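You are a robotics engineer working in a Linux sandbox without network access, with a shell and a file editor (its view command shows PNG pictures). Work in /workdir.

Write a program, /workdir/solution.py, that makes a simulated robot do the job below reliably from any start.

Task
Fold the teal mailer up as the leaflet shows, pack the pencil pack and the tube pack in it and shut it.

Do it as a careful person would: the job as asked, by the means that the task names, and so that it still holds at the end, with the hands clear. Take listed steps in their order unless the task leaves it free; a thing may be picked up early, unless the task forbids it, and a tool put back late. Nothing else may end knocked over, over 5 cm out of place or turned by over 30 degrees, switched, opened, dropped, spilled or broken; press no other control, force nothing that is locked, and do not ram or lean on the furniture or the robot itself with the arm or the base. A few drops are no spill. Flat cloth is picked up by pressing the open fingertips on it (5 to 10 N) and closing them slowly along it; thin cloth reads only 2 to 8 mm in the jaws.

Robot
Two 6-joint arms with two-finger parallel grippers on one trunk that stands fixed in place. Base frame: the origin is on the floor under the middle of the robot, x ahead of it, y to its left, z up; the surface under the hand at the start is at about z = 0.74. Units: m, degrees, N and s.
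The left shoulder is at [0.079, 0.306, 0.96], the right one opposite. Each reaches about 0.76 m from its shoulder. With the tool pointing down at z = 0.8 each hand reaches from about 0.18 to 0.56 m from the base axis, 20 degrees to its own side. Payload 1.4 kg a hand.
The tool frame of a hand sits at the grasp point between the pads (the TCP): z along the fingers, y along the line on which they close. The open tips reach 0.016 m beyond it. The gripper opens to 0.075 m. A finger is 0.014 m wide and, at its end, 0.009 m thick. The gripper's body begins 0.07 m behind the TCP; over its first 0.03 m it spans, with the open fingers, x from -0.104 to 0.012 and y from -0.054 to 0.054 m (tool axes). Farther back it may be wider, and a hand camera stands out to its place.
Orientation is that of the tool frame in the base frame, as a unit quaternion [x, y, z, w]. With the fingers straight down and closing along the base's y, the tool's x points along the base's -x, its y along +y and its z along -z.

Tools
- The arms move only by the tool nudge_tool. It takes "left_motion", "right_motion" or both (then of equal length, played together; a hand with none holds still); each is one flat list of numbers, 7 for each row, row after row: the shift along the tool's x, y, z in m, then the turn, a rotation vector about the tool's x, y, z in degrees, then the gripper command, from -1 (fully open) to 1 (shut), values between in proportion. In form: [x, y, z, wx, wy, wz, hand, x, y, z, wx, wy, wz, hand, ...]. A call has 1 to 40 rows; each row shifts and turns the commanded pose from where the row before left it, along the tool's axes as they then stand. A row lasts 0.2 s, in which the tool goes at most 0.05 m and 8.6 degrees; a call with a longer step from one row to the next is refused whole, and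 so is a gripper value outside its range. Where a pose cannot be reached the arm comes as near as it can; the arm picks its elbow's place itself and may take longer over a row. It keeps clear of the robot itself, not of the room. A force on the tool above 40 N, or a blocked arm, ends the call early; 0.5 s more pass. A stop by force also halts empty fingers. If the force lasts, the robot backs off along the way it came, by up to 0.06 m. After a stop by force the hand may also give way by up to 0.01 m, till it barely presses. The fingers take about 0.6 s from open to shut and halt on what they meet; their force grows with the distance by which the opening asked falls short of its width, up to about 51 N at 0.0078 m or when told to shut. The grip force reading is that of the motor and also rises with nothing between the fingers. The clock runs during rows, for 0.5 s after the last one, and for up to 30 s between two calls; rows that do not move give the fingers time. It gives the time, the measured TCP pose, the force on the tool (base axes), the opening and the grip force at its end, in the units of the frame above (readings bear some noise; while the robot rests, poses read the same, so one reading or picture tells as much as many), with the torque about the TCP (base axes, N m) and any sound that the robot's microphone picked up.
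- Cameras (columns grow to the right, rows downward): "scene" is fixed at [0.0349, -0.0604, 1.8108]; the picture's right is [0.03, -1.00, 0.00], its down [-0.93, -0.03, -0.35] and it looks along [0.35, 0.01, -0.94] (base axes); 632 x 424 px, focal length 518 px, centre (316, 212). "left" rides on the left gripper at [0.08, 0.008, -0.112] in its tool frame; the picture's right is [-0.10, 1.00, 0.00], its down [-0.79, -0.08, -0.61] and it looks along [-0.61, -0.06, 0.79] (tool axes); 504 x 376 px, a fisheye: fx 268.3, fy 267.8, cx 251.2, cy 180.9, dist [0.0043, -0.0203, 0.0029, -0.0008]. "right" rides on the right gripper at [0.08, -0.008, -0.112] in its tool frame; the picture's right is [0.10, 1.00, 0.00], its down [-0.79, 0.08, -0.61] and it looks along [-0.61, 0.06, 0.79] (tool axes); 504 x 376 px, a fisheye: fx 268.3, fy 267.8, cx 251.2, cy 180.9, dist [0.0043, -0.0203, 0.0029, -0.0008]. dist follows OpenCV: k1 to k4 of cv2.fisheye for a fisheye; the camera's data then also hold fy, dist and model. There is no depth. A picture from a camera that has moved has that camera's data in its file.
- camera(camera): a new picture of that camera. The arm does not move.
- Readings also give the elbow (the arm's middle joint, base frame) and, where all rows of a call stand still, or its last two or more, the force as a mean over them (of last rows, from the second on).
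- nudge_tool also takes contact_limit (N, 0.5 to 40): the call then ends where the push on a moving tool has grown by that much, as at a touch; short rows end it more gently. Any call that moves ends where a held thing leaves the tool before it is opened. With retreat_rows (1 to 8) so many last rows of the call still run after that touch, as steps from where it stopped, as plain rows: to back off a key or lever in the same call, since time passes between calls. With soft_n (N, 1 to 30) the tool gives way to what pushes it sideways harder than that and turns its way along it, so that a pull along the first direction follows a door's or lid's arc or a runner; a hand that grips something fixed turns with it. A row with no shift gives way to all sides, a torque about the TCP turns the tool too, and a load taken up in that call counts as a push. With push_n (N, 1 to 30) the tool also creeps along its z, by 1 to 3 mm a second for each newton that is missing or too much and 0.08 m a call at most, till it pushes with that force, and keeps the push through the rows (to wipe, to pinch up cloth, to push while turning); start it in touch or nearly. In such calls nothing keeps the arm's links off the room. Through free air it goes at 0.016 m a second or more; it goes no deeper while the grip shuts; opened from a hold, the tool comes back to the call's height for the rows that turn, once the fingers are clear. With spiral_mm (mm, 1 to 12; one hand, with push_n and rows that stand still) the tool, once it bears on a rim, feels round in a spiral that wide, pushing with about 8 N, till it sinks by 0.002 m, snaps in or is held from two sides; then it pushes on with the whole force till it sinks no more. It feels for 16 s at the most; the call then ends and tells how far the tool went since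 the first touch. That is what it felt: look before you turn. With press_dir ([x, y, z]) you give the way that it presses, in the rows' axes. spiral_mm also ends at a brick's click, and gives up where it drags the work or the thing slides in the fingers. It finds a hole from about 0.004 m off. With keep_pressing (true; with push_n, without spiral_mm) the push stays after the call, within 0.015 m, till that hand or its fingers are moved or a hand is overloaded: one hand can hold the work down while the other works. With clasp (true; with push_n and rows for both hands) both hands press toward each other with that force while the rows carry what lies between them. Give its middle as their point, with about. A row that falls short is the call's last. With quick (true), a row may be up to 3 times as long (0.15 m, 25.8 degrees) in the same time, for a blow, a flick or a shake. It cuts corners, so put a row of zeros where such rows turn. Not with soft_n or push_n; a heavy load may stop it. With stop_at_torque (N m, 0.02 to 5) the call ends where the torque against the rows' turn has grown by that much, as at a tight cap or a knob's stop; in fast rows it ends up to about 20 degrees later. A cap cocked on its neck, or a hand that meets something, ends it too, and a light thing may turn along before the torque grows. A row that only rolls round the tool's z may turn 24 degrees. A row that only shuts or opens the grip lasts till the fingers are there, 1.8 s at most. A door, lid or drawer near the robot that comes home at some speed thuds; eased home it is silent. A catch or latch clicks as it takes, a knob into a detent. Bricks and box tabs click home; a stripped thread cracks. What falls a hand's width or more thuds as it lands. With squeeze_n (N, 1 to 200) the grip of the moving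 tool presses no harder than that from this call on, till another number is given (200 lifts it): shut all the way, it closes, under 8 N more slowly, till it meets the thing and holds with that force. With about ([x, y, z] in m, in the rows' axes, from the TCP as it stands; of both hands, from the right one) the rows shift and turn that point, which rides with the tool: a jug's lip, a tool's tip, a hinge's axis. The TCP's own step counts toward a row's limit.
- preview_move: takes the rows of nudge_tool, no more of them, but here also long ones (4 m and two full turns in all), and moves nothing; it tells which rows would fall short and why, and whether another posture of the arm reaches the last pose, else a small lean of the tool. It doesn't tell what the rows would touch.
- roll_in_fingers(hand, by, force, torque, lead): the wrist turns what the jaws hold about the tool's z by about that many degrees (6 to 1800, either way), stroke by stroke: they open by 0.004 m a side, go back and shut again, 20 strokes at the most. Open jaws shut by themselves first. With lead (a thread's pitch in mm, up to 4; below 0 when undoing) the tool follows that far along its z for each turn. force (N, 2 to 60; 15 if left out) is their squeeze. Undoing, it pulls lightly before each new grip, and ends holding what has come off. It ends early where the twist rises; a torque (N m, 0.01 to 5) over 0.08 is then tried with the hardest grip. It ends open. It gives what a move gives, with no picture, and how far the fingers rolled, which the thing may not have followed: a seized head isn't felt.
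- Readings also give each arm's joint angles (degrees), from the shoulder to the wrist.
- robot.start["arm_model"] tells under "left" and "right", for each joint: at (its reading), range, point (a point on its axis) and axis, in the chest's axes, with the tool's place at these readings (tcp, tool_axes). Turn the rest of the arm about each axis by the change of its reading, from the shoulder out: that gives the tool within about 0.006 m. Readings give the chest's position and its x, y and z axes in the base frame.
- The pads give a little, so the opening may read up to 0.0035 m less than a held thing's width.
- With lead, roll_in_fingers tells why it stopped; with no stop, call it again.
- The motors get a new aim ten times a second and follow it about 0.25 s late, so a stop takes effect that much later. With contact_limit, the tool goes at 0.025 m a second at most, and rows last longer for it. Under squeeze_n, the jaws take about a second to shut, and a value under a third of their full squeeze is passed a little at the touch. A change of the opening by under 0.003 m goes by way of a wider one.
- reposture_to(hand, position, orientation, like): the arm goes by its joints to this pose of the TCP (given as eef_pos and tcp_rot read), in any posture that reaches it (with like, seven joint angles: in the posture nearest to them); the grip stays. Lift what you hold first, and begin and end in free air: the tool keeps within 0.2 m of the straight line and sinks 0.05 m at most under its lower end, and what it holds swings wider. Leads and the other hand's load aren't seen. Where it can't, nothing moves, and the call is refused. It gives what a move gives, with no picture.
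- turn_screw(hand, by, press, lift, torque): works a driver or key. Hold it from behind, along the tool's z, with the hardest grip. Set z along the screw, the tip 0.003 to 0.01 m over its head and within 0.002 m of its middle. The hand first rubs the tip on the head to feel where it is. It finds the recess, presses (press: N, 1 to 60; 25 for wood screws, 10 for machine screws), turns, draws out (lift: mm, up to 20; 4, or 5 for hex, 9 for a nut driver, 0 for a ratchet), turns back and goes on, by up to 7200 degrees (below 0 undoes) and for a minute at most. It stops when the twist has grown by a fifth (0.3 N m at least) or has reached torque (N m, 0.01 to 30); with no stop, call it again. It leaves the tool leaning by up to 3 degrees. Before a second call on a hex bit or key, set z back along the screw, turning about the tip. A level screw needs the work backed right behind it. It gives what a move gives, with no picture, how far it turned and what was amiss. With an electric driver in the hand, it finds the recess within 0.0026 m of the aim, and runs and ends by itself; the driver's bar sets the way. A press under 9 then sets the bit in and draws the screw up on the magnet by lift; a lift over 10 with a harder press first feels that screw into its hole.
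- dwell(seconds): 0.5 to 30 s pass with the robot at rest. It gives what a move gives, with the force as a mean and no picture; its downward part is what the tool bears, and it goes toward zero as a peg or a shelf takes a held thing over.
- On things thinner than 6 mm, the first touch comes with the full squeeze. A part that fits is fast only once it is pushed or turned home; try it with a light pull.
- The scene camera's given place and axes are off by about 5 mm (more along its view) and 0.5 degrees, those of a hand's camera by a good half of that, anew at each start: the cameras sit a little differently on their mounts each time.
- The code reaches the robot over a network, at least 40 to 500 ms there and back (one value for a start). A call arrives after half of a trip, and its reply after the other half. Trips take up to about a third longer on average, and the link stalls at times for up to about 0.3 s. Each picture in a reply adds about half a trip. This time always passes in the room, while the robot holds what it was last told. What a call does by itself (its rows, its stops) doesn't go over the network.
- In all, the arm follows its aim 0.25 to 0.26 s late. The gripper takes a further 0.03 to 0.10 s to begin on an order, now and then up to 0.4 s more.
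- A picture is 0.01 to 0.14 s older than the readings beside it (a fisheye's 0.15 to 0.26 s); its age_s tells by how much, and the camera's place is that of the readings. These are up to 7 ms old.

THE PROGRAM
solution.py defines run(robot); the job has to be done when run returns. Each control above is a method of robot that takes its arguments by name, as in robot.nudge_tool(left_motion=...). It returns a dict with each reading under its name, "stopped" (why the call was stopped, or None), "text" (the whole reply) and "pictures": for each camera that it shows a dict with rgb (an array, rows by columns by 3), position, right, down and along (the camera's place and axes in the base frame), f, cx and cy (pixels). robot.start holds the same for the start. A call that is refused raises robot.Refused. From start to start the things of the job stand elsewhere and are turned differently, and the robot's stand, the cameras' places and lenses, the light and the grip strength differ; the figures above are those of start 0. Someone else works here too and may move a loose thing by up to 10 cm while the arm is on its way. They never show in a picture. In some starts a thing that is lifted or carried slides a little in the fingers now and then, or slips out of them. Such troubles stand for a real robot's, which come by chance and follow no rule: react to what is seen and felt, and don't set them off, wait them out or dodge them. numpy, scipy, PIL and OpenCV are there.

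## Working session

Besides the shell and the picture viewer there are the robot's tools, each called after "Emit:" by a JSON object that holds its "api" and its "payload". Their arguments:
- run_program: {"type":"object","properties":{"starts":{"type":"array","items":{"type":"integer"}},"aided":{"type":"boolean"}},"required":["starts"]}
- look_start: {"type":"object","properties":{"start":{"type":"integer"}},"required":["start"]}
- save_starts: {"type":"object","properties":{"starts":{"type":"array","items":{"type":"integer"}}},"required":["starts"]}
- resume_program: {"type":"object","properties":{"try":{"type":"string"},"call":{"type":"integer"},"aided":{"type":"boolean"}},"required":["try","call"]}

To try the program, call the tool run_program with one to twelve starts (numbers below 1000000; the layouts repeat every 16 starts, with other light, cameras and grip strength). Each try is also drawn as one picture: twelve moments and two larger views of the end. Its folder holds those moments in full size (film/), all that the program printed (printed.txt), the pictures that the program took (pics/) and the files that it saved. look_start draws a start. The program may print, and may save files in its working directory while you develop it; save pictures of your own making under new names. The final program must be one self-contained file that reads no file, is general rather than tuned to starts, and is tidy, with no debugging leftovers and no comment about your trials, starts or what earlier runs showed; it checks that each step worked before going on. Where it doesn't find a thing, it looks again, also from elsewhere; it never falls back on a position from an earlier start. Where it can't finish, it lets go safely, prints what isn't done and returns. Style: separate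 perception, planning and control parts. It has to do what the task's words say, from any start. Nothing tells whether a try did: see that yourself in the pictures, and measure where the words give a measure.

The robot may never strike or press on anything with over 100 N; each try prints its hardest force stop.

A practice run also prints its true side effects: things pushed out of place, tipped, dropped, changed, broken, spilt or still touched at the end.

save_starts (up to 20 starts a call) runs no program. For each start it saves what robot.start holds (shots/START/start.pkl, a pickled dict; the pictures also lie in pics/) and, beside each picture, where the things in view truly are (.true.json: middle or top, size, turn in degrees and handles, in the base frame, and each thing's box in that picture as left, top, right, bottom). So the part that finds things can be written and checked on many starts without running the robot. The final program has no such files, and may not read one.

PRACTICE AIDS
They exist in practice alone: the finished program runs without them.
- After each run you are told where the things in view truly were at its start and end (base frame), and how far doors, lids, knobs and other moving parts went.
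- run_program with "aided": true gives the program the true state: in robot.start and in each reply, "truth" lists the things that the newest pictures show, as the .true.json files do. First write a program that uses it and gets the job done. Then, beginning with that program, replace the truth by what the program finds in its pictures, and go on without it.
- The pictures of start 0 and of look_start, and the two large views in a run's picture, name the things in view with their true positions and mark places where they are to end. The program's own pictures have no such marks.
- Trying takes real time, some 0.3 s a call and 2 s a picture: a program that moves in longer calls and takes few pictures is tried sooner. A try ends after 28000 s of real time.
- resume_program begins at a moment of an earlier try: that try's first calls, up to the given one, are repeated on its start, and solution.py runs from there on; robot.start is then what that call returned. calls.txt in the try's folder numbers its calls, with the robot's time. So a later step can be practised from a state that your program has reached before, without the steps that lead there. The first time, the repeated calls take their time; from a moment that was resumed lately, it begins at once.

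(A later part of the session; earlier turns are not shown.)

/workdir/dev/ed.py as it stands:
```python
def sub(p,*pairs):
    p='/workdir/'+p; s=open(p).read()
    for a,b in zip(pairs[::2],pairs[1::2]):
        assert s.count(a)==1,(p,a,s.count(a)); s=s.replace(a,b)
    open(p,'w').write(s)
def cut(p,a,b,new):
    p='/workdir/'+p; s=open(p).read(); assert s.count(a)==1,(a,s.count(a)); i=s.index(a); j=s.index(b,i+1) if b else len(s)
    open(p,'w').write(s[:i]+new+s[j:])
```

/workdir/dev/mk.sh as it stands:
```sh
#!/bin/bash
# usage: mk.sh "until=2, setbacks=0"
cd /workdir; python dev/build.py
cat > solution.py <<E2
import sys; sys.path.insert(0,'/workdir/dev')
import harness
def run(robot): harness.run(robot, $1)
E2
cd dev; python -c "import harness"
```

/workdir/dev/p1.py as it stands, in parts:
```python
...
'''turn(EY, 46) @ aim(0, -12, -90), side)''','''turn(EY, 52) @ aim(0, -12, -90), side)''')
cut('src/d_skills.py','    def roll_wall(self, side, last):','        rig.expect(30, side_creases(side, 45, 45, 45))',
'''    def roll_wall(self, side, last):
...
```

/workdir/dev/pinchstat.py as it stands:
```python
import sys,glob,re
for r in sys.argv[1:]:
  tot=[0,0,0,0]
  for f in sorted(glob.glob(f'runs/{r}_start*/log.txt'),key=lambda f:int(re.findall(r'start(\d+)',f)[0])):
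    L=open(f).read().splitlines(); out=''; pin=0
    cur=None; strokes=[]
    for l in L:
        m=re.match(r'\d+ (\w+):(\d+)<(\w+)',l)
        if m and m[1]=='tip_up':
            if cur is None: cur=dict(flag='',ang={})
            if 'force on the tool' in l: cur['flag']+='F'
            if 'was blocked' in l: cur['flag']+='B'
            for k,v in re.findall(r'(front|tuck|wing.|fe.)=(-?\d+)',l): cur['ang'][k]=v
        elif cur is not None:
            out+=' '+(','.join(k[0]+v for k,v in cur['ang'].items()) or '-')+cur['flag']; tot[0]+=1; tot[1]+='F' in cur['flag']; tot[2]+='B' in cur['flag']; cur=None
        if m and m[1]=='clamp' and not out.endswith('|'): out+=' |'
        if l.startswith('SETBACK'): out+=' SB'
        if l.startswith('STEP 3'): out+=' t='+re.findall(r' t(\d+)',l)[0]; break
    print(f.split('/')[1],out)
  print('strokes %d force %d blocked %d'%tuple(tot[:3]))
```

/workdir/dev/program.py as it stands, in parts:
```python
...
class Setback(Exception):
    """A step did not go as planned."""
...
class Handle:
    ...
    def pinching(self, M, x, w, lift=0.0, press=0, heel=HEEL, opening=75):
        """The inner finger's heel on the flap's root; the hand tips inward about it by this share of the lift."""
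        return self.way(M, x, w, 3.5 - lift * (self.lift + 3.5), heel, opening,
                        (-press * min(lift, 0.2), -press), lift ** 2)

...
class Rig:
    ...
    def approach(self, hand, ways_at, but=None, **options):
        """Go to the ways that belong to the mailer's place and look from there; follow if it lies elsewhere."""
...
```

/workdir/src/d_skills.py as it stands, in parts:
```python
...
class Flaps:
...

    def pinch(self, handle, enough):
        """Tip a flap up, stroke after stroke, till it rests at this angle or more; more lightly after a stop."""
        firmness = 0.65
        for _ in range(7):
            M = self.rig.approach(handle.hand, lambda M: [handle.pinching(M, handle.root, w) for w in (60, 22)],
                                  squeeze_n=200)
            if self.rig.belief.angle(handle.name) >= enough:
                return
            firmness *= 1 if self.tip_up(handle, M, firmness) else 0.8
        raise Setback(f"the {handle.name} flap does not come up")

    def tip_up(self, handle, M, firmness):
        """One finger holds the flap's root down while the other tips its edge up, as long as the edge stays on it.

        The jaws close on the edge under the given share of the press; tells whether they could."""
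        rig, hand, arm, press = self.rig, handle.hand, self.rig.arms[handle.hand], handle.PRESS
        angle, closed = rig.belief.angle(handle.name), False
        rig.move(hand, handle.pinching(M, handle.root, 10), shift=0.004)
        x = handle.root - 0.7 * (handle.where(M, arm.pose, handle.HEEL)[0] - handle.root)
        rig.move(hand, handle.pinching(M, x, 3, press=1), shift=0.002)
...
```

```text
truly, at the end (base frame, m): teal mailer middle [0.388, -0.037, 0.741], turned -180.0 degrees; pencil pack middle [0.413, 0.364, 0.748], turned -180.0 degrees; teal mailer inside top [0.388, -0.041, 0.743], turned -180.0 degrees; tube pack middle [0.56, -0.453, 0.748], turned -72.0 degrees; teal mailer tuck flap middle [0.389, -0.165, 0.898], turned to 14.8 degrees (shut 90.0, open 0.0); teal mailer right lid wing middle [0.291, -0.122, 0.838], turned to 1.2 degrees (shut 90.0, open 0.0); teal mailer lid middle [0.389, -0.121, 0.837], turned to -41.4 degrees (shut 90.0, open 0.0); teal mailer right back ear middle [0.287, -0.104, 0.769], turned to -41.1 degrees (shut 90.0, open 0.0); teal mailer left lid wing middle [0.487, -0.12, 0.837], turned to 0.3 degrees (shut 90.0, open 0.0); teal mailer back wall middle [0.388, -0.088, 0.771], turned to 90.4 degrees (shut 90.0, open 0.0); teal mailer left back ear middle [0.49, -0.102, 0.769], turned to -41.1 degrees (shut 90.0, open 0.0); teal mailer right front ear middle [0.28, 0.028, 0.765], turned to -1.9 degrees (shut 90.0, open 0.0); teal mailer right outer wall middle [0.27, -0.038, 0.742], turned to 0.2 degrees (shut 90.0, open 0.0); teal mailer right wall top middle [0.238, -0.038, 0.742], turned to 0.0 degrees (shut 90.0, open 0.0); teal mailer front wall middle [0.387, 0.029, 0.766], turned to 59.2 degrees (shut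 90.0, open 0.0); teal mailer right inner wall middle [0.207, -0.038, 0.742], turned to 0.0 degrees (shut 90.0, open 0.0)
truly, parts that move: teal mailer right inner wall turns from 90 (shut) to 0 (open) degrees: -0 at the start, -0 to -0 on the way, 0 at the end; teal mailer right wall top turns from 90 (shut) to 0 (open) degrees: -0 at the start, -0 to -0 on the way, 0 at the end; teal mailer right outer wall turns from 90 (shut) to 0 (open) degrees: -0 at the start, -0 to 1.2 on the way, 0.2 at the end; teal mailer right front ear turns from 90 (shut) to 0 (open) degrees: -0 at the start, -9.9 to -0 on the way, -1.9 at the end; teal mailer right back ear turns from 90 (shut) to 0 (open) degrees: 0 at the start, -78.8 to 1.5 on the way, -41.1 at the end; teal mailer left inner wall turns from 90 (shut) to 0 (open) degrees: -0 at the start, -0.1 to -0 on the way, -0.1 at the end; teal mailer right lid wing turns from 90 (shut) to 0 (open) degrees: 0 at the start, 0 to 1.5 on the way, 1.2 at the end; teal mailer front wall turns from 90 (shut) to 0 (open) degrees: 0 at the start, 0 to 142.7 on the way, 59.2 at the end
END 0@0 1@4 2@139 3@164 n 164 t363 wall522 [388 -37 -180] back=90 be+=-41 be-=-41 front=59 fe+=-2 fe-=-2* lid=-41 tuck=15 pen[413 364 748 -180 0] tub[560 -453 748 -72 0]

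start 71: the program ran to its end; ended at 342 s after 131 calls; force stops 0; side effects: none; picture: runs/088_start71/film.png
truly, at the start (base frame, m): teal mailer middle [0.317, 0.065, 0.741], turned -131.0 degrees; pencil pack middle [0.396, 0.304, 0.748], turned 31.0 degrees; teal mailer inside top [0.32, 0.063, 0.743], turned -131.0 degrees; tube pack middle [0.466, -0.244, 0.748], turned 23.0 degrees; teal mailer right back ear middle [0.306, -0.067, 0.741], turned to 0.0 degrees (shut 90.0, open 0.0); teal mailer right lid wing middle [0.373, -0.114, 0.741], turned to 0.0 degrees (shut 90.0, open 0.0); teal mailer right outer wall middle [0.24, -0.023, 0.741], turned to -0.0 degrees (shut 90.0, open 0.0); teal mailer right wall top middle [0.219, -0.047, 0.741], turned to -0.0 degrees (shut 90.0, open 0.0); teal mailer left front ear middle [0.329, 0.198, 0.741], turned to -0.0 degrees (shut 90.0, open 0.0); teal mailer back wall middle [0.378, 0.012, 0.741], turned to -0.0 degrees (shut 90.0, open 0.0); teal mailer right inner wall middle [0.198, -0.071, 0.741], turned to -0.0 degrees (shut 90.0, open 0.0); teal mailer lid middle [0.437, -0.04, 0.741], turned to -0.0 degrees (shut 90.0, open 0.0); teal mailer left outer wall middle [0.395, 0.154, 0.741], turned to -0.0 degrees (shut 90.0, open 0.0); teal mailer left wall top middle [0.416, 0.178, 0.741], turned to -0.0 degrees (shut 90.0, open 0.0); teal mailer left inner wall middle [0.437, 0.202, 0.741], turned to -0.0 degrees (shut 90.0, open 0.0); teal mailer front wall middle [0.257, 0.118, 0.741], turned to 0.0 degrees (shut 90.0, open 0.0)
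truly, at the end (base frame, m): teal mailer middle [0.373, -0.052, 0.741], turned -180.0 degrees; pencil pack middle [0.407, 0.366, 0.748], turned 0.0 degrees; teal mailer inside top [0.373, -0.056, 0.743], turned -180.0 degrees; tube pack middle [0.492, -0.409, 0.748], turned 45.0 degrees; teal mailer tuck flap middle [0.373, -0.181, 0.897], turned to 11.0 degrees (shut 90.0, open 0.0); teal mailer right lid wing middle [0.275, -0.135, 0.838], turned to 0.5 degrees (shut 90.0, open 0.0); teal mailer lid middle [0.373, -0.135, 0.837], turned to -41.8 degrees (shut 90.0, open 0.0); teal mailer left lid wing middle [0.471, -0.135, 0.837], turned to 0.1 degrees (shut 90.0, open 0.0); teal mailer right back ear middle [0.271, -0.118, 0.769], turned to -41.4 degrees (shut 90.0, open 0.0); teal mailer back wall middle [0.373, -0.103, 0.771], turned to 90.8 degrees (shut 90.0, open 0.0); teal mailer left back ear middle [0.475, -0.118, 0.769], turned to -41.4 degrees (shut 90.0, open 0.0); teal mailer right outer wall middle [0.255, -0.052, 0.742], turned to 0.2 degrees (shut 90.0, open 0.0); teal mailer right wall top middle [0.223, -0.052, 0.742], turned to 0.0 degrees (shut 90.0, open 0.0); teal mailer right front ear middle [0.266, 0.015, 0.764], turned to -5.5 degrees (shut 90.0, open 0.0); teal mailer right inner wall middle [0.192, -0.052, 0.742], turned to -0.0 degrees (shut 90.0, open 0.0); teal mailer front wall middle [0.373, 0.014, 0.766], turned to 60.2 degrees (shut 90.0, open 0.0)
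truly, parts that move: teal mailer right back ear turns from 90 (shut) to 0 (open) degrees: 0 at the start, -78.8 to 0.8 on the way, -41.4 at the end; teal mailer right lid wing turns from 90 (shut) to 0 (open) degrees: 0 at the start, 0 to 0.6 on the way, 0.5 at the end; teal mailer right outer wall turns from 90 (shut) to 0 (open) degrees: -0 at the start, -0 to 1 on the way, 0.2 at the end; teal mailer right wall top turns from 90 (shut) to 0 (open) degrees: -0 at the start, -0.1 to -0 on the way, 0 at the end; teal mailer left front ear turns from 90 (shut) to 0 (open) degrees: -0 at the start, -14.2 to 0.1 on the way, -5.5 at the end; teal mailer back wall turns from 90 (shut) to 0 (open) degrees: -0 at the start, -0.1 to 163.4 on the way, 90.8 at the end; teal mailer right inner wall turns from 90 (shut) to 0 (open) degrees: -0 at the start, -0 to -0 on the way, -0 at the end; teal mailer lid turns from 90 (shut) to 0 (open) degrees: -0 at the start, -79.8 to 5.7 on the way, -41.8 at the end
END 0@0 1@4 2@82 3@131 n 131 t339 wall511 [373 -52 -180] back=91 be+=-41 be-=-41 front=60 fe+=-6 fe-=-6* lid=-42 tuck=11 pen[407 366 748 0 0] tub[492 -409 748 45 0]
```

```bash
cd /workdir; python dev/pinchstat.py 088; grep -h "stopped" runs/088_*/log.txt | cut -c1-220
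```

```text
088_start49  f19 f33 f43 | t20 t42 | t=308
088_start51  f27 | f3 f20 f36 | t4 t34 | t=330
088_start57  f29 | f20 f31 f41 | t31 | t=318
088_start63  w27 | f0 - f21 f35 | -F t32 | t=393
088_start64  t9B t27B t42B | f20 f35 f44 | t=393
088_start71  f20 f37 f43 | t4 t32 | t=339
088_start76  f18 f31 f40 | t0 t32 | t=295
088_start78  t2 t29 | - - f2 f18 f28 f28 f37 SB | t=426
088_start80  t3B t21B t35B t47B | f5 f24 f43 | t=363
088_start1007  w26 | f14 f30 f42 | t30 | t=302
strokes 60 force 1 blocked 7
109 tip_up:21<pinch t292/443 [391 -32 180]  |R[39 184 1] e[4 0 0] r[1 -1 0] F[-1 0 -1] w65.9 g0 {'stopped': 'stopped in row 4 (right hand): the force on the tool passed its limit at 40 N (the readings are from after the 
28 tip_up:27<pinch t115/253 [339 -154 -102] tuck=9 |R[35 194 -0] e[-0 -1 2] r[-0 1 -0] F[0 1 -1] w37.2 g0 {'stopped': 'stopped in row 19 (right hand): the arm was blocked (hand on something outside); the commanded pose i
41 tip_up:27<pinch t141/278 [328 -149 -103] tuck=27 |R[33 196 2] e[-2 3 5] r[1 1 -0] F[-0 -0 1] w39.2 g0 {'stopped': 'stopped in row 19 (right hand): the arm was blocked; the commanded pose is now the measured one', 'sto
54 tip_up:27<pinch t168/304 [325 -145 -104] lid=3 tuck=79 |R[32 199 4] e[-3 4 7] r[1 2 -0] F[1 -0 1] w37.2 g2 {'stopped': 'stopped in row 19 (right hand): the arm was blocked; the commanded pose is now the measured one',
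114 tip_up:27<pinch t268/440 [458 -59 140]tilt4 back=2 |R[60 -55 15] e[-0 -12 18] r[30 1 -1] F[-0 3 1] w43.9 g2 {'stopped': 'stopped in row 3 (right hand): the held thing left the tool; the commanded pose is now the meas
25 tip_up:27<pinch t84/227 [339 -155 -102] tuck=3 |R[34 190 -1] e[-1 -1 1] r[-0 1 -0] F[0 1 0] w36.9 g0 {'stopped': 'stopped in row 19 (right hand): the arm was blocked (hand on something outside); the commanded pose is 
38 tip_up:27<pinch t108/252 [323 -149 -103] tuck=21 |R[34 189 -1] e[-1 -1 1] r[0 1 -0] F[1 -0 0] w37.6 g0 {'stopped': 'stopped in row 19 (right hand): the arm was blocked (hand on something outside); the commanded pose i
54 tip_up:32<pinch t138/281 [303 -143 -104] tuck=35 |R[35 206 22] e[-0 21 22] r[5 2 -2] F[-0 0 0] w75.0 g0 {'stopped': 'stopped in row 5 (right hand): the arm was blocked (hand on something outside); the commanded pose i
68 tip_up:32<pinch t162/302 [303 -141 -104] tuck=47 |R[32 209 22] e[-3 24 27] r[7 3 -2] F[-0 0 -1] w75.0 g0 {'stopped': 'stopped in row 5 (right hand): the arm was blocked (hand on something outside); the commanded pose 
```

```bash
cd /workdir; grep -n "HOP" runs/088_start78/log.txt | cut -c1-200; awk '/^5[0-9] /,/^90 /' runs/088_start78/log.txt | cut -c1-150 | head -64
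```

```text
16:   HOP pinch ('tuck', 'right', 1, -35, -20) hold ('tuck', 'right', 1, -35, 0) False 62 to [430 -75 140] goal [360 -100 -175] margin 7 12.0s
61:   HOP pinch ('front', 'right', 1, -60, 0) hold ('front', 'left', -1, -30, -20) True 88 to [360 -100 -175] goal [360 -100 -175] margin 15 0.4s
150:   HOP pinch None hold ('front', 'left', -1, -30, -20) True 88 to [360 -100 -175] goal [360 -100 -175] margin 19 0.4s
51 approach:7<pinch t142/315 [447 -69 139]  |R[63 -33 21] e[3 -0 -1] r[0 -0 -0] F[-0 -3 0] w75.1 g0 
   52 LOOK right approach:8<pinch good n89 s0.92 a0.97 loc[0 -1 1] dM[14 2 1]   1.8s
53 tip_up:6<pinch t145/320 [447 -69 139]  |R[61 -31 11] e[1 1 1] r[0 -0 -0] F[-0 2 0] w75.1 g0 
54 tip_up:8<pinch t147/321 [447 -69 139]  |R[62 -36 6] e[2 -2 3] r[-0 -0 -0] F[-1 0 3] w75.0 g0 
55 tip_up:10<pinch t148/322 [447 -69 139]  |R[64 -36 3] e[4 -0 2] r[-0 -1 -1] F[0 6 17] w74.5 g0 
56 tip_up:21<pinch t150/324 [449 -67 139]  |R[64 -41 0] e[4 -5 -1] r[-2 -0 -1] F[-1 -1 15] w54.5 g4 
57 tip_up:24<pinch t151/325 [449 -67 139]  |R[65 -41 -1] e[5 -5 -2] r[-2 -1 -1] F[-0 4 19] w54.5 g4 
58 tip_up:25<pinch t155/329 [448 -67 139]  |R[64 -40 -2] e[4 8 1] r[1 -0 -1] F[-0 -4 18] w44.2 g0 
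59 tip_up:27<pinch t158/332 [448 -67 139]  |R[64 -43 1] e[4 2 4] r[0 -0 -1] F[1 -1 14] w43.8 g0 
60 tip_up:32<pinch t160/333 [448 -67 139]  |R[64 -54 12] e[4 -11 12] r[-3 -0 0] F[1 -3 10] w74.4 g0 
61 tip_up:34<pinch t163/335 [447 -69 140]  |R[62 -43 70] e[2 0 1] r[-0 -0 -0] F[-0 3 0] w74.9 g0 
62 approach:7<pinch t165/336 [447 -69 140]  |R[61 -33 24] e[1 -0 2] r[-0 0 -0] F[-0 -0 0] w74.9 g0 
   63 LOOK right approach:8<pinch good n89 s0.89 a0.97 loc[0 -0 1] dM[15 1 0]   2.1s
64 tip_up:6<pinch t168/342 [447 -69 140]  |R[62 -31 10] e[2 1 0] r[0 0 0] F[1 1 1] w74.9 g0 
65 tip_up:8<pinch t170/343 [447 -69 140]  |R[61 -35 7] e[1 -1 4] r[-0 0 0] F[1 4 3] w74.8 g0 
66 tip_up:10<pinch t171/344 [447 -69 140]  |R[63 -35 4] e[3 -0 3] r[-0 -0 0] F[-0 5 17] w74.3 g0 
67 tip_up:21<pinch t174/346 [448 -67 140]  |R[63 -41 1] e[3 -6 0] r[-2 -0 0] F[1 1 16] w53.9 g0 
68 tip_up:24<pinch t174/347 [448 -67 140]  |R[64 -41 -0] e[4 -6 -1] r[-2 -0 0] F[0 5 20] w53.9 g0 
69 tip_up:25<pinch t178/351 [448 -67 140]  |R[64 -39 -1] e[4 9 2] r[2 -0 -0] F[-1 -4 18] w43.2 g0 
70 tip_up:27<pinch t182/354 [448 -67 140]  |R[64 -43 2] e[4 1 6] r[-0 0 0] F[2 -0 13] w42.7 g0 
71 tip_up:32<pinch t183/356 [448 -67 140]  |R[65 -54 13] e[5 -12 13] r[-3 -0 1] F[1 -2 12] w74.3 g0 
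72 tip_up:34<pinch t186/358 [447 -69 140]  |R[61 -44 69] e[1 -1 1] r[-1 -0 0] F[-1 0 -1] w75.0 g0 
73 approach:7<pinch t188/359 [447 -69 140]  |R[62 -34 20] e[2 -1 -2] r[-0 -0 -0] F[1 -2 -1] w75.0 g0 
   74 LOOK right approach:8<pinch good n84 s0.89 a0.97 loc[-0 0 1] dM[15 1 0]   2.0s
75 tip_up:6<pinch t192/365 [447 -69 140]  |R[62 -34 10] e[2 -1 0] r[0 -0 0] F[-1 -1 0] w75.0 g0 
76 tip_up:8<pinch t193/366 [447 -69 140]  |R[62 -34 7] e[2 -3 4] r[-0 0 0] F[1 -2 7] w74.8 g0 
77 tip_up:10<pinch t194/367 [447 -69 140]  |R[65 -35 4] e[5 -1 3] r[0 -0 -0] F[0 3 19] w74.5 g0 
78 tip_up:21<pinch t197/369 [448 -67 140]  |R[64 -40 1] e[4 -5 0] r[-1 -0 -0] F[1 3 15] w54.5 g1 
79 tip_up:24<pinch t198/370 [448 -67 140]  |R[65 -40 0] e[5 -6 -1] r[-1 -0 -0] F[-0 2 21] w54.4 g0 
80 tip_up:25<pinch t201/374 [448 -68 140] front=6 |R[64 -41 -1] e[4 7 2] r[1 -0 -0] F[-0 -5 17] w54.9 g7 
81 tip_up:27<pinch t204/378 [448 -67 140] front=2 |R[65 -37 -2] e[5 3 2] r[0 -0 -0] F[1 -1 13] w43.1 g0 
82 tip_up:32<pinch t206/380 [448 -67 140]  |R[65 -53 12] e[5 -12 13] r[-3 -0 1] F[1 -1 13] w74.1 g0 
83 tip_up:34<pinch t209/382 [448 -69 140]  |R[61 -42 68] e[1 -1 0] r[-0 -0 -0] F[-0 4 0] w75.2 g0 
84 approach:7<pinch t211/383 [448 -69 140]  |R[63 -33 23] e[3 -1 1] r[-0 0 -0] F[1 -2 0] w75.2 g0 
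   85 LOOK right approach:8<pinch good n88 s0.89 a0.97 loc[0 -0 0] dM[16 2 1]   2.0s
86 tip_up:6<pinch t214/390 [448 -69 140]  |R[63 -32 8] e[3 0 -2] r[0 0 0] F[-1 -3 -1] w75.2 g0 
87 tip_up:8<pinch t216/390 [448 -69 140]  |R[62 -31 7] e[2 1 4] r[0 0 0] F[-0 4 3] w75.1 g0 
88 tip_up:10<pinch t217/391 [448 -69 140]  |R[64 -32 4] e[4 -1 3] r[-0 -0 -0] F[-0 2 16] w74.3 g0 
89 tip_up:21<pinch t219/393 [449 -67 140]  |R[64 -39 1] e[4 -7 0] r[-2 -0 -0] F[-0 -2 14] w57.1 g6 
90 tip_up:24<pinch t220/394 [449 -67 140]  |R[64 -39 0] e[4 -8 -1] r[-2 -0 -0] F[1 -0 18] w57.0 g4 
```

```bash
cd /workdir; python - <<'E'
import sys; sys.path.insert(0,'dev')
from ed import *
cut('src/d_skills.py','''    def pinch(self, handle, enough):''','''    def tip_up''','''    def pinch(self, handle, enough):
        """Tip a flap up, stroke after stroke, till it rests at this angle or more.

        A stroke is lighter after one that was stopped, and firmer after one that did nothing."""
        rig, firmness, before, closed = self.rig, 0.65, -90, True
        for _ in range(8):
            M = rig.approach(handle.hand, lambda M: [handle.pinching(M, handle.root, w) for w in (60, 22)],
                             squeeze_n=200)
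            angle = rig.belief.angle(handle.name)
            if angle >= enough:
                return
            if not closed:
                firmness *= 0.8
            elif angle < before + 3:
                firmness = min(firmness * 1.3, 0.9)
            before, closed = angle, self.tip_up(handle, M, firmness)
        raise Setback(f"the {handle.name} flap does not come up")

''')
E
sed -n 26,62p src/d_skills.py; bash dev/mk.sh "setbacks=10"; python dev/lint.py
```

```text
        raise Setback(f"the {handle.name} flap does not come up")

    def tip_up(self, handle, M, firmness):
        """One finger holds the flap's root down while the other tips its edge up, as long as the edge stays on it.

        The jaws close on the edge under the given share of the press; tells whether they could."""
        rig, hand, arm, press = self.rig, handle.hand, self.rig.arms[handle.hand], handle.PRESS
        angle, closed = rig.belief.angle(handle.name), False
        rig.move(hand, handle.pinching(M, handle.root, 10), shift=0.004)
        x = handle.root - 0.7 * (handle.where(M, arm.pose, handle.HEEL)[0] - handle.root)
        rig.move(hand, handle.pinching(M, x, 3, press=1), shift=0.002)
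        x = handle.where(M, arm.pose, handle.HEEL)[0]
        rig.move(hand, handle.pinching(M, x, 1, press=firmness * press))
        flex = handle.where(M, arm.pose, handle.HEEL) - (x, 1)

        def on_heel(*keys):
            heel = -(arm.width / 2 + FINGER) / MM
            x, w = handle.where(M, arm.pose, heel) - flex
            return [handle.pinching(M, x, w + up, lift, share * press, heel, opening)
                    for lift, share, opening, up in keys]

        rig.expect(20, {handle.name: angle + 12})
        with contextlib.suppress(Setback):
            rig.move(hand, handle.pinching(M, x, 1, 0, firmness * press, handle.HEEL + 2.5, handle.length - 4), hold=7,
                     squeeze_n=7.5)
            closed = True
            rig.move(hand, handle.pinching(M, x, 1, 0, 0.85 * press, handle.HEEL + 2.5, handle.length - 4))
            rig.move(hand, on_heel((0.2, 1, handle.length - 14, 0)), degrees=0.9 if angle < 8 else 3, squeeze_n=11)
            tipping = [(t, 1.05 - 0.2 * t, handle.length - 14, 0) for t in np.arange(2, 7) / 6]
            rig.move(hand, on_heel(*tipping), degrees=2.6)
        for _ in range(2):
            lift, share = (handle.tipped(M, arm.pose), 0) if arm.astray else (1, 0.4)
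            ways = on_heel((lift, share, 75, 0), (lift, 0, 75, 2), (0.85 * lift, 0, 75, 24), (0.1 * lift, 0, 75, 69))
            with contextlib.suppress(Setback):
                rig.move(hand, ways[0], hold=2, squeeze_n=200)
                break
        rig.move(hand, ways[1:], shift=0.02)
2731 lines
unused local move_together numbers 1749
unused local move_together numbers 1752
{120: 0, 125: 0, 130: 0, 135: 0, 140: 0}
```

Emit:
{"api": "run_program", "payload": {"starts": [1013,96,97,100,101,102,105,106,107,108,109,110], "aided": true}}

```text
start 1013: the program ran to its end; ended at 932 s after 355 calls; force stops 0; side effects: none; picture: runs/089_start1013/film.png
truly, at the start (base frame, m): teal mailer middle [0.521, -0.236, 0.742], turned 157.0 degrees; pencil pack middle [0.375, 0.171, 0.748], turned 87.0 degrees; teal mailer inside top [0.519, -0.239, 0.743], turned 157.0 degrees; tube pack middle [0.605, -0.475, 0.748], turned 69.0 degrees; teal mailer right inner wall middle [0.354, -0.164, 0.742], turned to 0.0 degrees (shut 90.0, open 0.0); teal mailer right wall top middle [0.383, -0.177, 0.742], turned to 0.0 degrees (shut 90.0, open 0.0); teal mailer right front ear middle [0.453, -0.121, 0.742], turned to -0.0 degrees (shut 90.0, open 0.0); teal mailer right outer wall middle [0.413, -0.19, 0.742], turned to -0.0 degrees (shut 90.0, open 0.0); teal mailer right back ear middle [0.391, -0.266, 0.742], turned to -0.0 degrees (shut 90.0, open 0.0); teal mailer front wall middle [0.552, -0.162, 0.742], turned to 0.0 degrees (shut 90.0, open 0.0); teal mailer tuck flap middle [0.428, -0.451, 0.742], turned to 0.0 degrees (shut 90.0, open 0.0); teal mailer right lid wing middle [0.368, -0.344, 0.742], turned to -0.0 degrees (shut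 90.0, open 0.0); teal mailer lid middle [0.458, -0.382, 0.742], turned to -0.1 degrees (shut 90.0, open 0.0); teal mailer back wall middle [0.489, -0.31, 0.742], turned to -0.0 degrees (shut 90.0, open 0.0)
truly, at the end (base frame, m): teal mailer middle [0.395, 0.034, 0.741], turned -85.0 degrees; pencil pack middle [0.396, 0.031, 0.751], turned 95.0 degrees; teal mailer inside top [0.399, 0.035, 0.743], turned -85.0 degrees; tube pack middle [0.397, 0.031, 0.768], turned 94.0 degrees; teal mailer left wall top middle [0.388, 0.119, 0.8], turned to 84.1 degrees (shut 90.0, open 0.0); teal mailer left outer wall middle [0.388, 0.123, 0.771], turned to 89.5 degrees (shut 90.0, open 0.0); teal mailer left inner wall middle [0.388, 0.116, 0.772], turned to 95.2 degrees (shut 90.0, open 0.0); teal mailer left lid wing middle [0.39, 0.106, 0.777], turned to 103.3 degrees (shut 90.0, open 0.0); teal mailer right wall top middle [0.402, -0.051, 0.8], turned to 82.9 degrees (shut 90.0, open 0.0); teal mailer lid middle [0.395, 0.034, 0.797], turned to 91.2 degrees (shut 90.0, open 0.0); teal mailer right inner wall middle [0.402, -0.047, 0.772], turned to 96.4 degrees (shut 90.0, open 0.0); teal mailer front wall middle [0.343, 0.03, 0.77], turned to 89.1 degrees (shut 90.0, open 0.0); teal mailer tuck flap middle [0.346, 0.03, 0.77], turned to 88.3 degrees (shut 90.0, open 0.0); teal mailer back wall middle [0.446, 0.039, 0.771], turned to 91.3 degrees (shut 90.0, open 0.0)
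truly, parts that move: teal mailer right inner wall turns from 90 (shut) to 0 (open) degrees: 0 at the start, -0.1 to 106.2 on the way, 96.4 at the end; teal mailer right wall top turns from 90 (shut) to 0 (open) degrees: 0 at the start, -0.1 to 99.2 on the way, 82.9 at the end; teal mailer right front ear turns from 90 (shut) to 0 (open) degrees: -0 at the start, -10.7 to 171.6 on the way, 89.4 at the end; teal mailer right outer wall turns from 90 (shut) to 0 (open) degrees: -0 at the start, -1 to 90.5 on the way, 89.6 at the end; teal mailer right back ear turns from 90 (shut) to 0 (open) degrees: -0 at the start, -78.8 to 169.9 on the way, 89.5 at the end; teal mailer front wall turns from 90 (shut) to 0 (open) degrees: 0 at the start, 0 to 143.2 on the way, 89.1 at the end; teal mailer tuck flap turns from 90 (shut) to 0 (open) degrees: 0 at the start, -0.3 to 118.4 on the way, 88.3 at the end; teal mailer right lid wing turns from 90 (shut) to 0 (open) degrees: -0 at the start, -0.1 to 172 on the way, 96.8 at the end
call 12 take:29<set_aside [521 -236 157]  pen[361 233 748 89 0] tub[605 -475 748 69 0]
Setback while trying to stand the front wall: the pencil pack is not in the jaws
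call 269 take:29<set_aside [369 2 -89] back=88* be+=89 be-=89 front=88 fe+=89* fe-=89 in+=97* in-=95 lid=-42 out+=90* out-=90 top+=83* top-=84 tuck=12 pen[3 1 11 1 0]in tub[623 -486 748 60 0]
Setback while trying to put the tube pack in: the tube pack is not in the jaws
END 0@0 1@7 2@89 3@138 4@200 5@249 6@263 7@300 n 355 t932 wall1619 [395 34 -85] back=91* be+=90* be-=90 front=89 fe+=89 fe-=89 in+=96 in-=95 lid=91 out+=90 out-=90 top+=83 top-=84 tuck=88* wing+=97* wing-=103 pen[3 1 11 -0 0]in tub[3 2 28 -1 0]in

start 96: the program ran to its end; ended at 964 s after 338 calls; force stops 0; side effects: none; picture: runs/089_start96/film.png
truly, at the start (base frame, m): teal mailer middle [0.343, -0.154, 0.741], turned -101.0 degrees; pencil pack middle [0.491, 0.234, 0.748], turned 89.0 degrees; teal mailer inside top [0.347, -0.155, 0.743], turned -101.0 degrees; tube pack middle [0.56, -0.453, 0.748], turned -72.0 degrees; teal mailer right inner wall middle [0.307, -0.332, 0.741], turned to -0.0 degrees (shut 90.0, open 0.0); teal mailer right wall top middle [0.313, -0.301, 0.741], turned to -0.0 degrees (shut 90.0, open 0.0); teal mailer right outer wall middle [0.32, -0.269, 0.741], turned to -0.0 degrees (shut 90.0, open 0.0); teal mailer right front ear middle [0.244, -0.244, 0.741], turned to -0.0 degrees (shut 90.0, open 0.0); teal mailer right back ear middle [0.399, -0.275, 0.741], turned to 0.0 degrees (shut 90.0, open 0.0); teal mailer left inner wall middle [0.379, 0.024, 0.741], turned to -0.0 degrees (shut 90.0, open 0.0); teal mailer right lid wing middle [0.48, -0.282, 0.741], turned to 0.0 degrees (shut 90.0, open 0.0)
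truly, at the end (base frame, m): teal mailer middle [0.4, 0.037, 0.741], turned -84.0 degrees; pencil pack middle [0.402, 0.031, 0.751], turned 96.0 degrees; teal mailer inside top [0.404, 0.037, 0.743], turned -84.0 degrees; tube pack middle [0.399, 0.025, 0.768], turned 95.0 degrees; teal mailer left wall top middle [0.392, 0.122, 0.8], turned to 89.7 degrees (shut 90.0, open 0.0); teal mailer left outer wall middle [0.392, 0.125, 0.771], turned to 89.5 degrees (shut 90.0, open 0.0); teal mailer left inner wall middle [0.392, 0.118, 0.771], turned to 89.6 degrees (shut 90.0, open 0.0); teal mailer left lid wing middle [0.394, 0.109, 0.777], turned to 103.3 degrees (shut 90.0, open 0.0); teal mailer right wall top middle [0.409, -0.048, 0.8], turned to 83.9 degrees (shut 90.0, open 0.0); teal mailer right outer wall middle [0.409, -0.051, 0.771], turned to 89.5 degrees (shut 90.0, open 0.0); teal mailer right inner wall middle [0.408, -0.044, 0.772], turned to 95.4 degrees (shut 90.0, open 0.0); teal mailer lid middle [0.401, 0.037, 0.797], turned to 91.0 degrees (shut 90.0, open 0.0); teal mailer front wall middle [0.349, 0.032, 0.77], turned to 89.1 degrees (shut 90.0, open 0.0); teal mailer tuck flap middle [0.352, 0.032, 0.77], turned to 88.5 degrees (shut 90.0, open 0.0); teal mailer back wall middle [0.451, 0.042, 0.771], turned to 91.3 degrees (shut 90.0, open 0.0)
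truly, parts that move: teal mailer right inner wall turns from 90 (shut) to 0 (open) degrees: -0 at the start, -0 to 101 on the way, 95.4 at the end; teal mailer right wall top turns from 90 (shut) to 0 (open) degrees: -0 at the start, -0 to 98.5 on the way, 83.9 at the end; teal mailer right outer wall turns from 90 (shut) to 0 (open) degrees: -0 at the start, -0 to 90.5 on the way, 89.5 at the end; teal mailer right front ear turns from 90 (shut) to 0 (open) degrees: -0 at the start, -12 to 171.4 on the way, 89.4 at the end; teal mailer right back ear turns from 90 (shut) to 0 (open) degrees: 0 at the start, -78.8 to 171.6 on the way, 89.5 at the end; teal mailer left inner wall turns from 90 (shut) to 0 (open) degrees: -0 at the start, -0.1 to 110.4 on the way, 89.6 at the end; teal mailer right lid wing turns from 90 (shut) to 0 (open) degrees: 0 at the start, -0.2 to 172 on the way, 96.8 at the end; teal mailer front wall turns from 90 (shut) to 0 (open) degrees: 0 at the start, 0 to 143.4 on the way, 89.1 at the end
END 0@0 1@7 2@128 3@153 4@205 5@254 6@268 7@283 n 338 t964 wall1694 [400 37 -84] back=91* be+=90* be-=90 front=89* fe+=89 fe-=89 in+=95 in-=90 lid=91 out+=90 out-=90 top+=84 top-=90 tuck=88* wing+=97 wing-=103 pen[6 1 11 -0 0]in tub[12 -2 28 -1 0]in

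start 97: the program ran to its end; ended at 780 s after 283 calls; force stops 0; side effects: none; picture: runs/089_start97/film.png
truly, at the start (base frame, m): teal mailer middle [0.432, 0.087, 0.741], turned -90.0 degrees; pencil pack middle [0.622, 0.324, 0.748], turned 5.0 degrees; teal mailer inside top [0.436, 0.087, 0.743], turned -90.0 degrees; tube pack middle [0.609, -0.161, 0.748], turned 160.0 degrees; teal mailer left inner wall middle [0.431, 0.268, 0.741], turned to -0.0 degrees (shut 90.0, open 0.0); teal mailer right inner wall middle [0.433, -0.094, 0.741], turned to -0.0 degrees (shut 90.0, open 0.0); teal mailer left wall top middle [0.431, 0.237, 0.741], turned to -0.0 degrees (shut 90.0, open 0.0); teal mailer left front ear middle [0.352, 0.194, 0.741], turned to -0.0 degrees (shut 90.0, open 0.0); teal mailer right wall top middle [0.432, -0.063, 0.741], turned to -0.0 degrees (shut 90.0, open 0.0); teal mailer left outer wall middle [0.431, 0.204, 0.741], turned to -0.0 degrees (shut 90.0, open 0.0)
truly, at the end (base frame, m): teal mailer middle [0.398, 0.055, 0.741], turned -76.0 degrees; pencil pack middle [0.398, 0.053, 0.751], turned -77.0 degrees; teal mailer inside top [0.402, 0.055, 0.743], turned -76.0 degrees; tube pack middle [0.401, 0.048, 0.768], turned -77.0 degrees; teal mailer left wall top middle [0.378, 0.137, 0.799], turned to 94.5 degrees (shut 90.0, open 0.0); teal mailer left outer wall middle [0.377, 0.141, 0.771], turned to 89.5 degrees (shut 90.0, open 0.0); teal mailer left inner wall middle [0.379, 0.134, 0.771], turned to 84.7 degrees (shut 90.0, open 0.0); teal mailer left lid wing middle [0.381, 0.125, 0.777], turned to 103.3 degrees (shut 90.0, open 0.0); teal mailer lid middle [0.398, 0.055, 0.798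], turned to 90.4 degrees (shut 90.0, open 0.0); teal mailer right wall top middle [0.418, -0.028, 0.799], turned to 91.1 degrees (shut 90.0, open 0.0); teal mailer tuck flap middle [0.35, 0.043, 0.771], turned to 89.2 degrees (shut 90.0, open 0.0); teal mailer front wall middle [0.347, 0.042, 0.77], turned to 89.1 degrees (shut 90.0, open 0.0); teal mailer back wall middle [0.447, 0.066, 0.771], turned to 91.3 degrees (shut 90.0, open 0.0); teal mailer right outer wall middle [0.418, -0.032, 0.771], turned to 89.5 degrees (shut 90.0, open 0.0); teal mailer right inner wall middle [0.417, -0.025, 0.771], turned to 88.2 degrees (shut 90.0, open 0.0); teal mailer right lid wing middle [0.416, -0.018, 0.777], turned to 96.7 degrees (shut 90.0, open 0.0)
truly, parts that move: teal mailer left inner wall turns from 90 (shut) to 0 (open) degrees: -0 at the start, -0 to 109.3 on the way, 84.7 at the end; teal mailer right inner wall turns from 90 (shut) to 0 (open) degrees: -0 at the start, -0 to 110.3 on the way, 88.2 at the end; teal mailer left wall top turns from 90 (shut) to 0 (open) degrees: -0 at the start, -0 to 99 on the way, 94.5 at the end; teal mailer left front ear turns from 90 (shut) to 0 (open) degrees: -0 at the start, -10.4 to 171.9 on the way, 89.4 at the end; teal mailer right wall top turns from 90 (shut) to 0 (open) degrees: -0 at the start, -0.1 to 99.3 on the way, 91.1 at the end; teal mailer left outer wall turns from 90 (shut) to 0 (open) degrees: -0 at the start, -0 to 90.5 on the way, 89.5 at the end; teal mailer front wall turns from 90 (shut) to 0 (open) degrees: 0 at the start, 0 to 142.7 on the way, 89.1 at the end; teal mailer left back ear turns from 90 (shut) to 0 (open) degrees: 0 at the start, -72.8 to 170.8 on the way, 89.5 at the end
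END 0@0 1@4 2@71 3@109 4@161 5@200 6@214 7@228 n 283 t779 wall1532 [398 55 -76] back=91 be+=90* be-=90 front=89 fe+=89 fe-=89 in+=88* in-=85 lid=90 out+=90* out-=90 top+=91 top-=94 tuck=89 wing+=97* wing-=103 pen[2 -0 11 -1 0]in tub[8 1 28 -1 0]in

start 100: the program ran to its end; ended at 900 s after 335 calls; force stops 0; side effects: none; picture: runs/089_start100/film.png
truly, at the start (base frame, m): teal mailer middle [0.532, -0.037, 0.741], turned 60.0 degrees; pencil pack middle [0.551, 0.3, 0.748], turned 153.0 degrees; teal mailer inside top [0.528, -0.036, 0.743], turned 60.0 degrees; tube pack middle [0.566, -0.289, 0.748], turned 9.0 degrees; teal mailer tuck flap middle [0.328, 0.079, 0.741], turned to -0.0 degrees (shut 90.0, open 0.0); teal mailer lid middle [0.393, 0.042, 0.741], turned to -0.0 degrees (shut 90.0, open 0.0); teal mailer right lid wing middle [0.442, 0.127, 0.741], turned to 0.0 degrees (shut 90.0, open 0.0); teal mailer left lid wing middle [0.344, -0.043, 0.741], turned to 0.0 degrees (shut 90.0, open 0.0); teal mailer back wall middle [0.462, 0.003, 0.741], turned to -0.0 degrees (shut 90.0, open 0.0); teal mailer right back ear middle [0.516, 0.095, 0.741], turned to 0.0 degrees (shut 90.0, open 0.0); teal mailer left back ear middle [0.41, -0.091, 0.741], turned to 0.0 degrees (shut 90.0, open 0.0); teal mailer right outer wall middle [0.59, 0.064, 0.741], turned to -0.0 degrees (shut 90.0, open 0.0); teal mailer left outer wall middle [0.473, -0.139, 0.741], turned to -0.0 degrees (shut 90.0, open 0.0); teal mailer right wall top middle [0.606, 0.093, 0.741], turned to -0.0 degrees (shut 90.0, open 0.0); teal mailer left wall top middle [0.457, -0.167, 0.741], turned to -0.0 degrees (shut 90.0, open 0.0); teal mailer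 right inner wall middle [0.622, 0.12, 0.741], turned to -0.0 degrees (shut 90.0, open 0.0)
truly, at the end (base frame, m): teal mailer middle [0.382, 0.035, 0.741], turned -75.0 degrees; pencil pack middle [0.382, 0.032, 0.751], turned 106.0 degrees; teal mailer inside top [0.386, 0.036, 0.743], turned -75.0 degrees; tube pack middle [0.383, 0.029, 0.768], turned 104.0 degrees; teal mailer left wall top middle [0.361, 0.117, 0.8], turned to 89.2 degrees (shut 90.0, open 0.0); teal mailer left outer wall middle [0.36, 0.12, 0.771], turned to 89.5 degrees (shut 90.0, open 0.0); teal mailer left lid wing middle [0.365, 0.105, 0.777], turned to 103.3 degrees (shut 90.0, open 0.0); teal mailer right wall top middle [0.404, -0.048, 0.8], turned to 89.1 degrees (shut 90.0, open 0.0); teal mailer lid middle [0.383, 0.035, 0.797], turned to 91.3 degrees (shut 90.0, open 0.0); teal mailer right inner wall middle [0.403, -0.044, 0.771], turned to 90.2 degrees (shut 90.0, open 0.0); teal mailer back wall middle [0.431, 0.048, 0.771], turned to 91.3 degrees (shut 90.0, open 0.0); teal mailer front wall middle [0.332, 0.022, 0.77], turned to 89.1 degrees (shut 90.0, open 0.0); teal mailer tuck flap middle [0.335, 0.022, 0.769], turned to 88.2 degrees (shut 90.0, open 0.0)
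truly, parts that move: teal mailer tuck flap turns from 90 (shut) to 0 (open) degrees: -0 at the start, -0.5 to 128.4 on the way, 88.2 at the end; teal mailer lid turns from 90 (shut) to 0 (open) degrees: -0 at the start, -83.7 to 91.4 on the way, 91.3 at the end; teal mailer right lid wing turns from 90 (shut) to 0 (open) degrees: 0 at the start, -0.1 to 172 on the way, 96.6 at the end; teal mailer left lid wing turns from 90 (shut) to 0 (open) degrees: 0 at the start, 0 to 172 on the way, 103.3 at the end; teal mailer back wall turns from 90 (shut) to 0 (open) degrees: -0 at the start, -0.2 to 163.6 on the way, 91.3 at the end; teal mailer right back ear turns from 90 (shut) to 0 (open) degrees: 0 at the start, -78.8 to 172 on the way, 89.5 at the end; teal mailer left back ear turns from 90 (shut) to 0 (open) degrees: 0 at the start, -78.8 to 171 on the way, 89.5 at the end; teal mailer right outer wall turns from 90 (shut) to 0 (open) degrees: -0 at the start, -0 to 90.5 on the way, 89.5 at the end
call 31 bend:2<release [477 -75 62] lid=3 tuck=56 pen[551 300 748 153 0] tub[566 -289 748 9 0]
Setback while trying to stand the front wall: the left hand fell short: row 1 (row 1: the arm would meet the robot's body; short by 0.009 m and 1.0 degrees)
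END 0@0 1@8 2@127 3@152 4@204 5@253 6@266 7@280 n 335 t900 wall1721 [382 35 -75] back=91* be+=90* be-=90 front=89* fe+=89 fe-=89 in+=90 in-=90 lid=91 out+=90 out-=90 top+=89 top-=89 tuck=88* wing+=97 wing-=103 pen[3 -1 11 1 0]in tub[6 -1 28 -1 0]in

start 101: the program ran to its end; ended at 949 s after 360 calls; force stops 0; side effects: none; picture: runs/089_start101/film.png
truly, at the start (base frame, m): teal mailer middle [0.521, -0.236, 0.742], turned 157.0 degrees; pencil pack middle [0.375, 0.171, 0.748], turned 87.0 degrees; teal mailer inside top [0.519, -0.239, 0.743], turned 157.0 degrees; tube pack middle [0.605, -0.475, 0.748], turned 69.0 degrees; teal mailer right lid wing middle [0.368, -0.344, 0.742], turned to -0.0 degrees (shut 90.0, open 0.0); teal mailer right back ear middle [0.391, -0.266, 0.742], turned to -0.0 degrees (shut 90.0, open 0.0); teal mailer right inner wall middle [0.354, -0.164, 0.742], turned to 0.0 degrees (shut 90.0, open 0.0); teal mailer right wall top middle [0.383, -0.177, 0.742], turned to 0.0 degrees (shut 90.0, open 0.0); teal mailer right outer wall middle [0.413, -0.19, 0.742], turned to -0.0 degrees (shut 90.0, open 0.0); teal mailer right front ear middle [0.453, -0.121, 0.742], turned to -0.0 degrees (shut 90.0, open 0.0); teal mailer lid middle [0.458, -0.382, 0.742], turned to -0.1 degrees (shut 90.0, open 0.0); teal mailer back wall middle [0.489, -0.31, 0.742], turned to -0.0 degrees (shut 90.0, open 0.0); teal mailer tuck flap middle [0.428, -0.451, 0.742], turned to 0.0 degrees (shut 90.0, open 0.0); teal mailer front wall middle [0.552, -0.162, 0.742], turned to 0.0 degrees (shut 90.0, open 0.0); teal mailer left lid wing middle [0.548, -0.421, 0.742], turned to -0.0 degrees (shut 90.0, open 0.0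); teal mailer left back ear middle [0.588, -0.351, 0.742], turned to 0.0 degrees (shut 90.0, open 0.0)
truly, at the end (base frame, m): teal mailer middle [0.392, 0.027, 0.741], turned -85.0 degrees; pencil pack middle [0.392, 0.028, 0.751], turned 95.0 degrees; teal mailer inside top [0.396, 0.027, 0.743], turned -85.0 degrees; tube pack middle [0.392, 0.022, 0.768], turned 94.0 degrees; teal mailer left wall top middle [0.385, 0.112, 0.8], turned to 82.0 degrees (shut 90.0, open 0.0); teal mailer left outer wall middle [0.385, 0.115, 0.771], turned to 89.6 degrees (shut 90.0, open 0.0); teal mailer left inner wall middle [0.385, 0.108, 0.772], turned to 97.2 degrees (shut 90.0, open 0.0); teal mailer left lid wing middle [0.387, 0.099, 0.777], turned to 103.3 degrees (shut 90.0, open 0.0); teal mailer right wall top middle [0.399, -0.058, 0.799], turned to 93.1 degrees (shut 90.0, open 0.0); teal mailer right outer wall middle [0.399, -0.061, 0.771], turned to 89.5 degrees (shut 90.0, open 0.0); teal mailer right inner wall middle [0.398, -0.054, 0.771], turned to 86.2 degrees (shut 90.0, open 0.0); teal mailer lid middle [0.392, 0.027, 0.797], turned to 91.2 degrees (shut 90.0, open 0.0); teal mailer front wall middle [0.34, 0.023, 0.77], turned to 89.1 degrees (shut 90.0, open 0.0); teal mailer tuck flap middle [0.343, 0.023, 0.77], turned to 88.3 degrees (shut 90.0, open 0.0); teal mailer back wall middle [0.442, 0.031, 0.771], turned to 91.3 degrees (shut 90.0, open 0.0)
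truly, parts that move: teal mailer right lid wing turns from 90 (shut) to 0 (open) degrees: -0 at the start, -0.1 to 172 on the way, 96.7 at the end; teal mailer right back ear turns from 90 (shut) to 0 (open) degrees: -0 at the start, -78.8 to 170.1 on the way, 89.5 at the end; teal mailer right inner wall turns from 90 (shut) to 0 (open) degrees: 0 at the start, -0.1 to 102.7 on the way, 86.2 at the end; teal mailer right wall top turns from 90 (shut) to 0 (open) degrees: 0 at the start, -0.1 to 98.9 on the way, 93.1 at the end; teal mailer right outer wall turns from 90 (shut) to 0 (open) degrees: -0 at the start, -1.9 to 90.5 on the way, 89.5 at the end; teal mailer right front ear turns from 90 (shut) to 0 (open) degrees: -0 at the start, -11.5 to 172 on the way, 89.4 at the end; teal mailer lid turns from 90 (shut) to 0 (open) degrees: -0.1 at the start, -79.1 to 91.4 on the way, 91.2 at the end; teal mailer back wall turns from 90 (shut) to 0 (open) degrees: -0 at the start, -0.1 to 163.5 on the way, 91.3 at the end
call 255 set_aside:5<park [369 2 -90] back=87* be+=89 be-=89 front=89 fe+=89* fe-=89 in+=86* in-=98 lid=-42 out+=90 out-=90 top+=93* top-=82 tuck=12* pen[-2 1 11 -0 0]in tub[598 -482 748 51 0]
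Setback while trying to put the tube pack in: stopped in row 4 (right hand): the held thing left the tool; the commanded pose is now the measured one
call 271 lift:4<set_aside [369 2 -90] back=87* be+=89* be-=89 front=89 fe+=89* fe-=89 in+=86* in-=98 lid=-42 out+=90* out-=90 top+=93* top-=82 tuck=12 pen[-2 1 11 -0 0]in tub[595 -483 748 48 0]
Setback while trying to put the tube pack in: stopped in row 2 (right hand): the held thing left the tool; the commanded pose is now the measured one
END 0@0 1@7 2@83 3@132 4@194 5@233 6@247 7@305 n 360 t948 wall1649 [392 27 -85] back=91* be+=90 be-=90 front=89* fe+=89 fe-=89 in+=86 in-=97 lid=91 out+=90 out-=90 top+=93 top-=82 tuck=88* wing+=97* wing-=103 pen[-1 0 11 -0 0]in tub[5 -0 28 -1 0]in

start 102: the program ran to its end; ended at 979 s after 340 calls; force stops 1, the hardest at 40 N; side effects: none; picture: runs/089_start102/film.png
truly, at the start (base frame, m): teal mailer middle [0.419, -0.023, 0.742], turned -88.0 degrees; pencil pack middle [0.596, 0.212, 0.748], turned -102.0 degrees; teal mailer inside top [0.423, -0.023, 0.743], turned -88.0 degrees; tube pack middle [0.58, -0.294, 0.748], turned -120.0 degrees; teal mailer left inner wall middle [0.414, 0.158, 0.742], turned to 0.0 degrees (shut 90.0, open 0.0); teal mailer right inner wall middle [0.424, -0.204, 0.742], turned to 0.0 degrees (shut 90.0, open 0.0); teal mailer left wall top middle [0.415, 0.127, 0.742], turned to 0.0 degrees (shut 90.0, open 0.0); teal mailer right wall top middle [0.423, -0.173, 0.742], turned to 0.0 degrees (shut 90.0, open 0.0); teal mailer left front ear middle [0.337, 0.082, 0.742], turned to -0.0 degrees (shut 90.0, open 0.0); teal mailer right front ear middle [0.343, -0.132, 0.742], turned to -0.0 degrees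 (shut 90.0, open 0.0); teal mailer left outer wall middle [0.415, 0.095, 0.742], turned to -0.0 degrees (shut 90.0, open 0.0)
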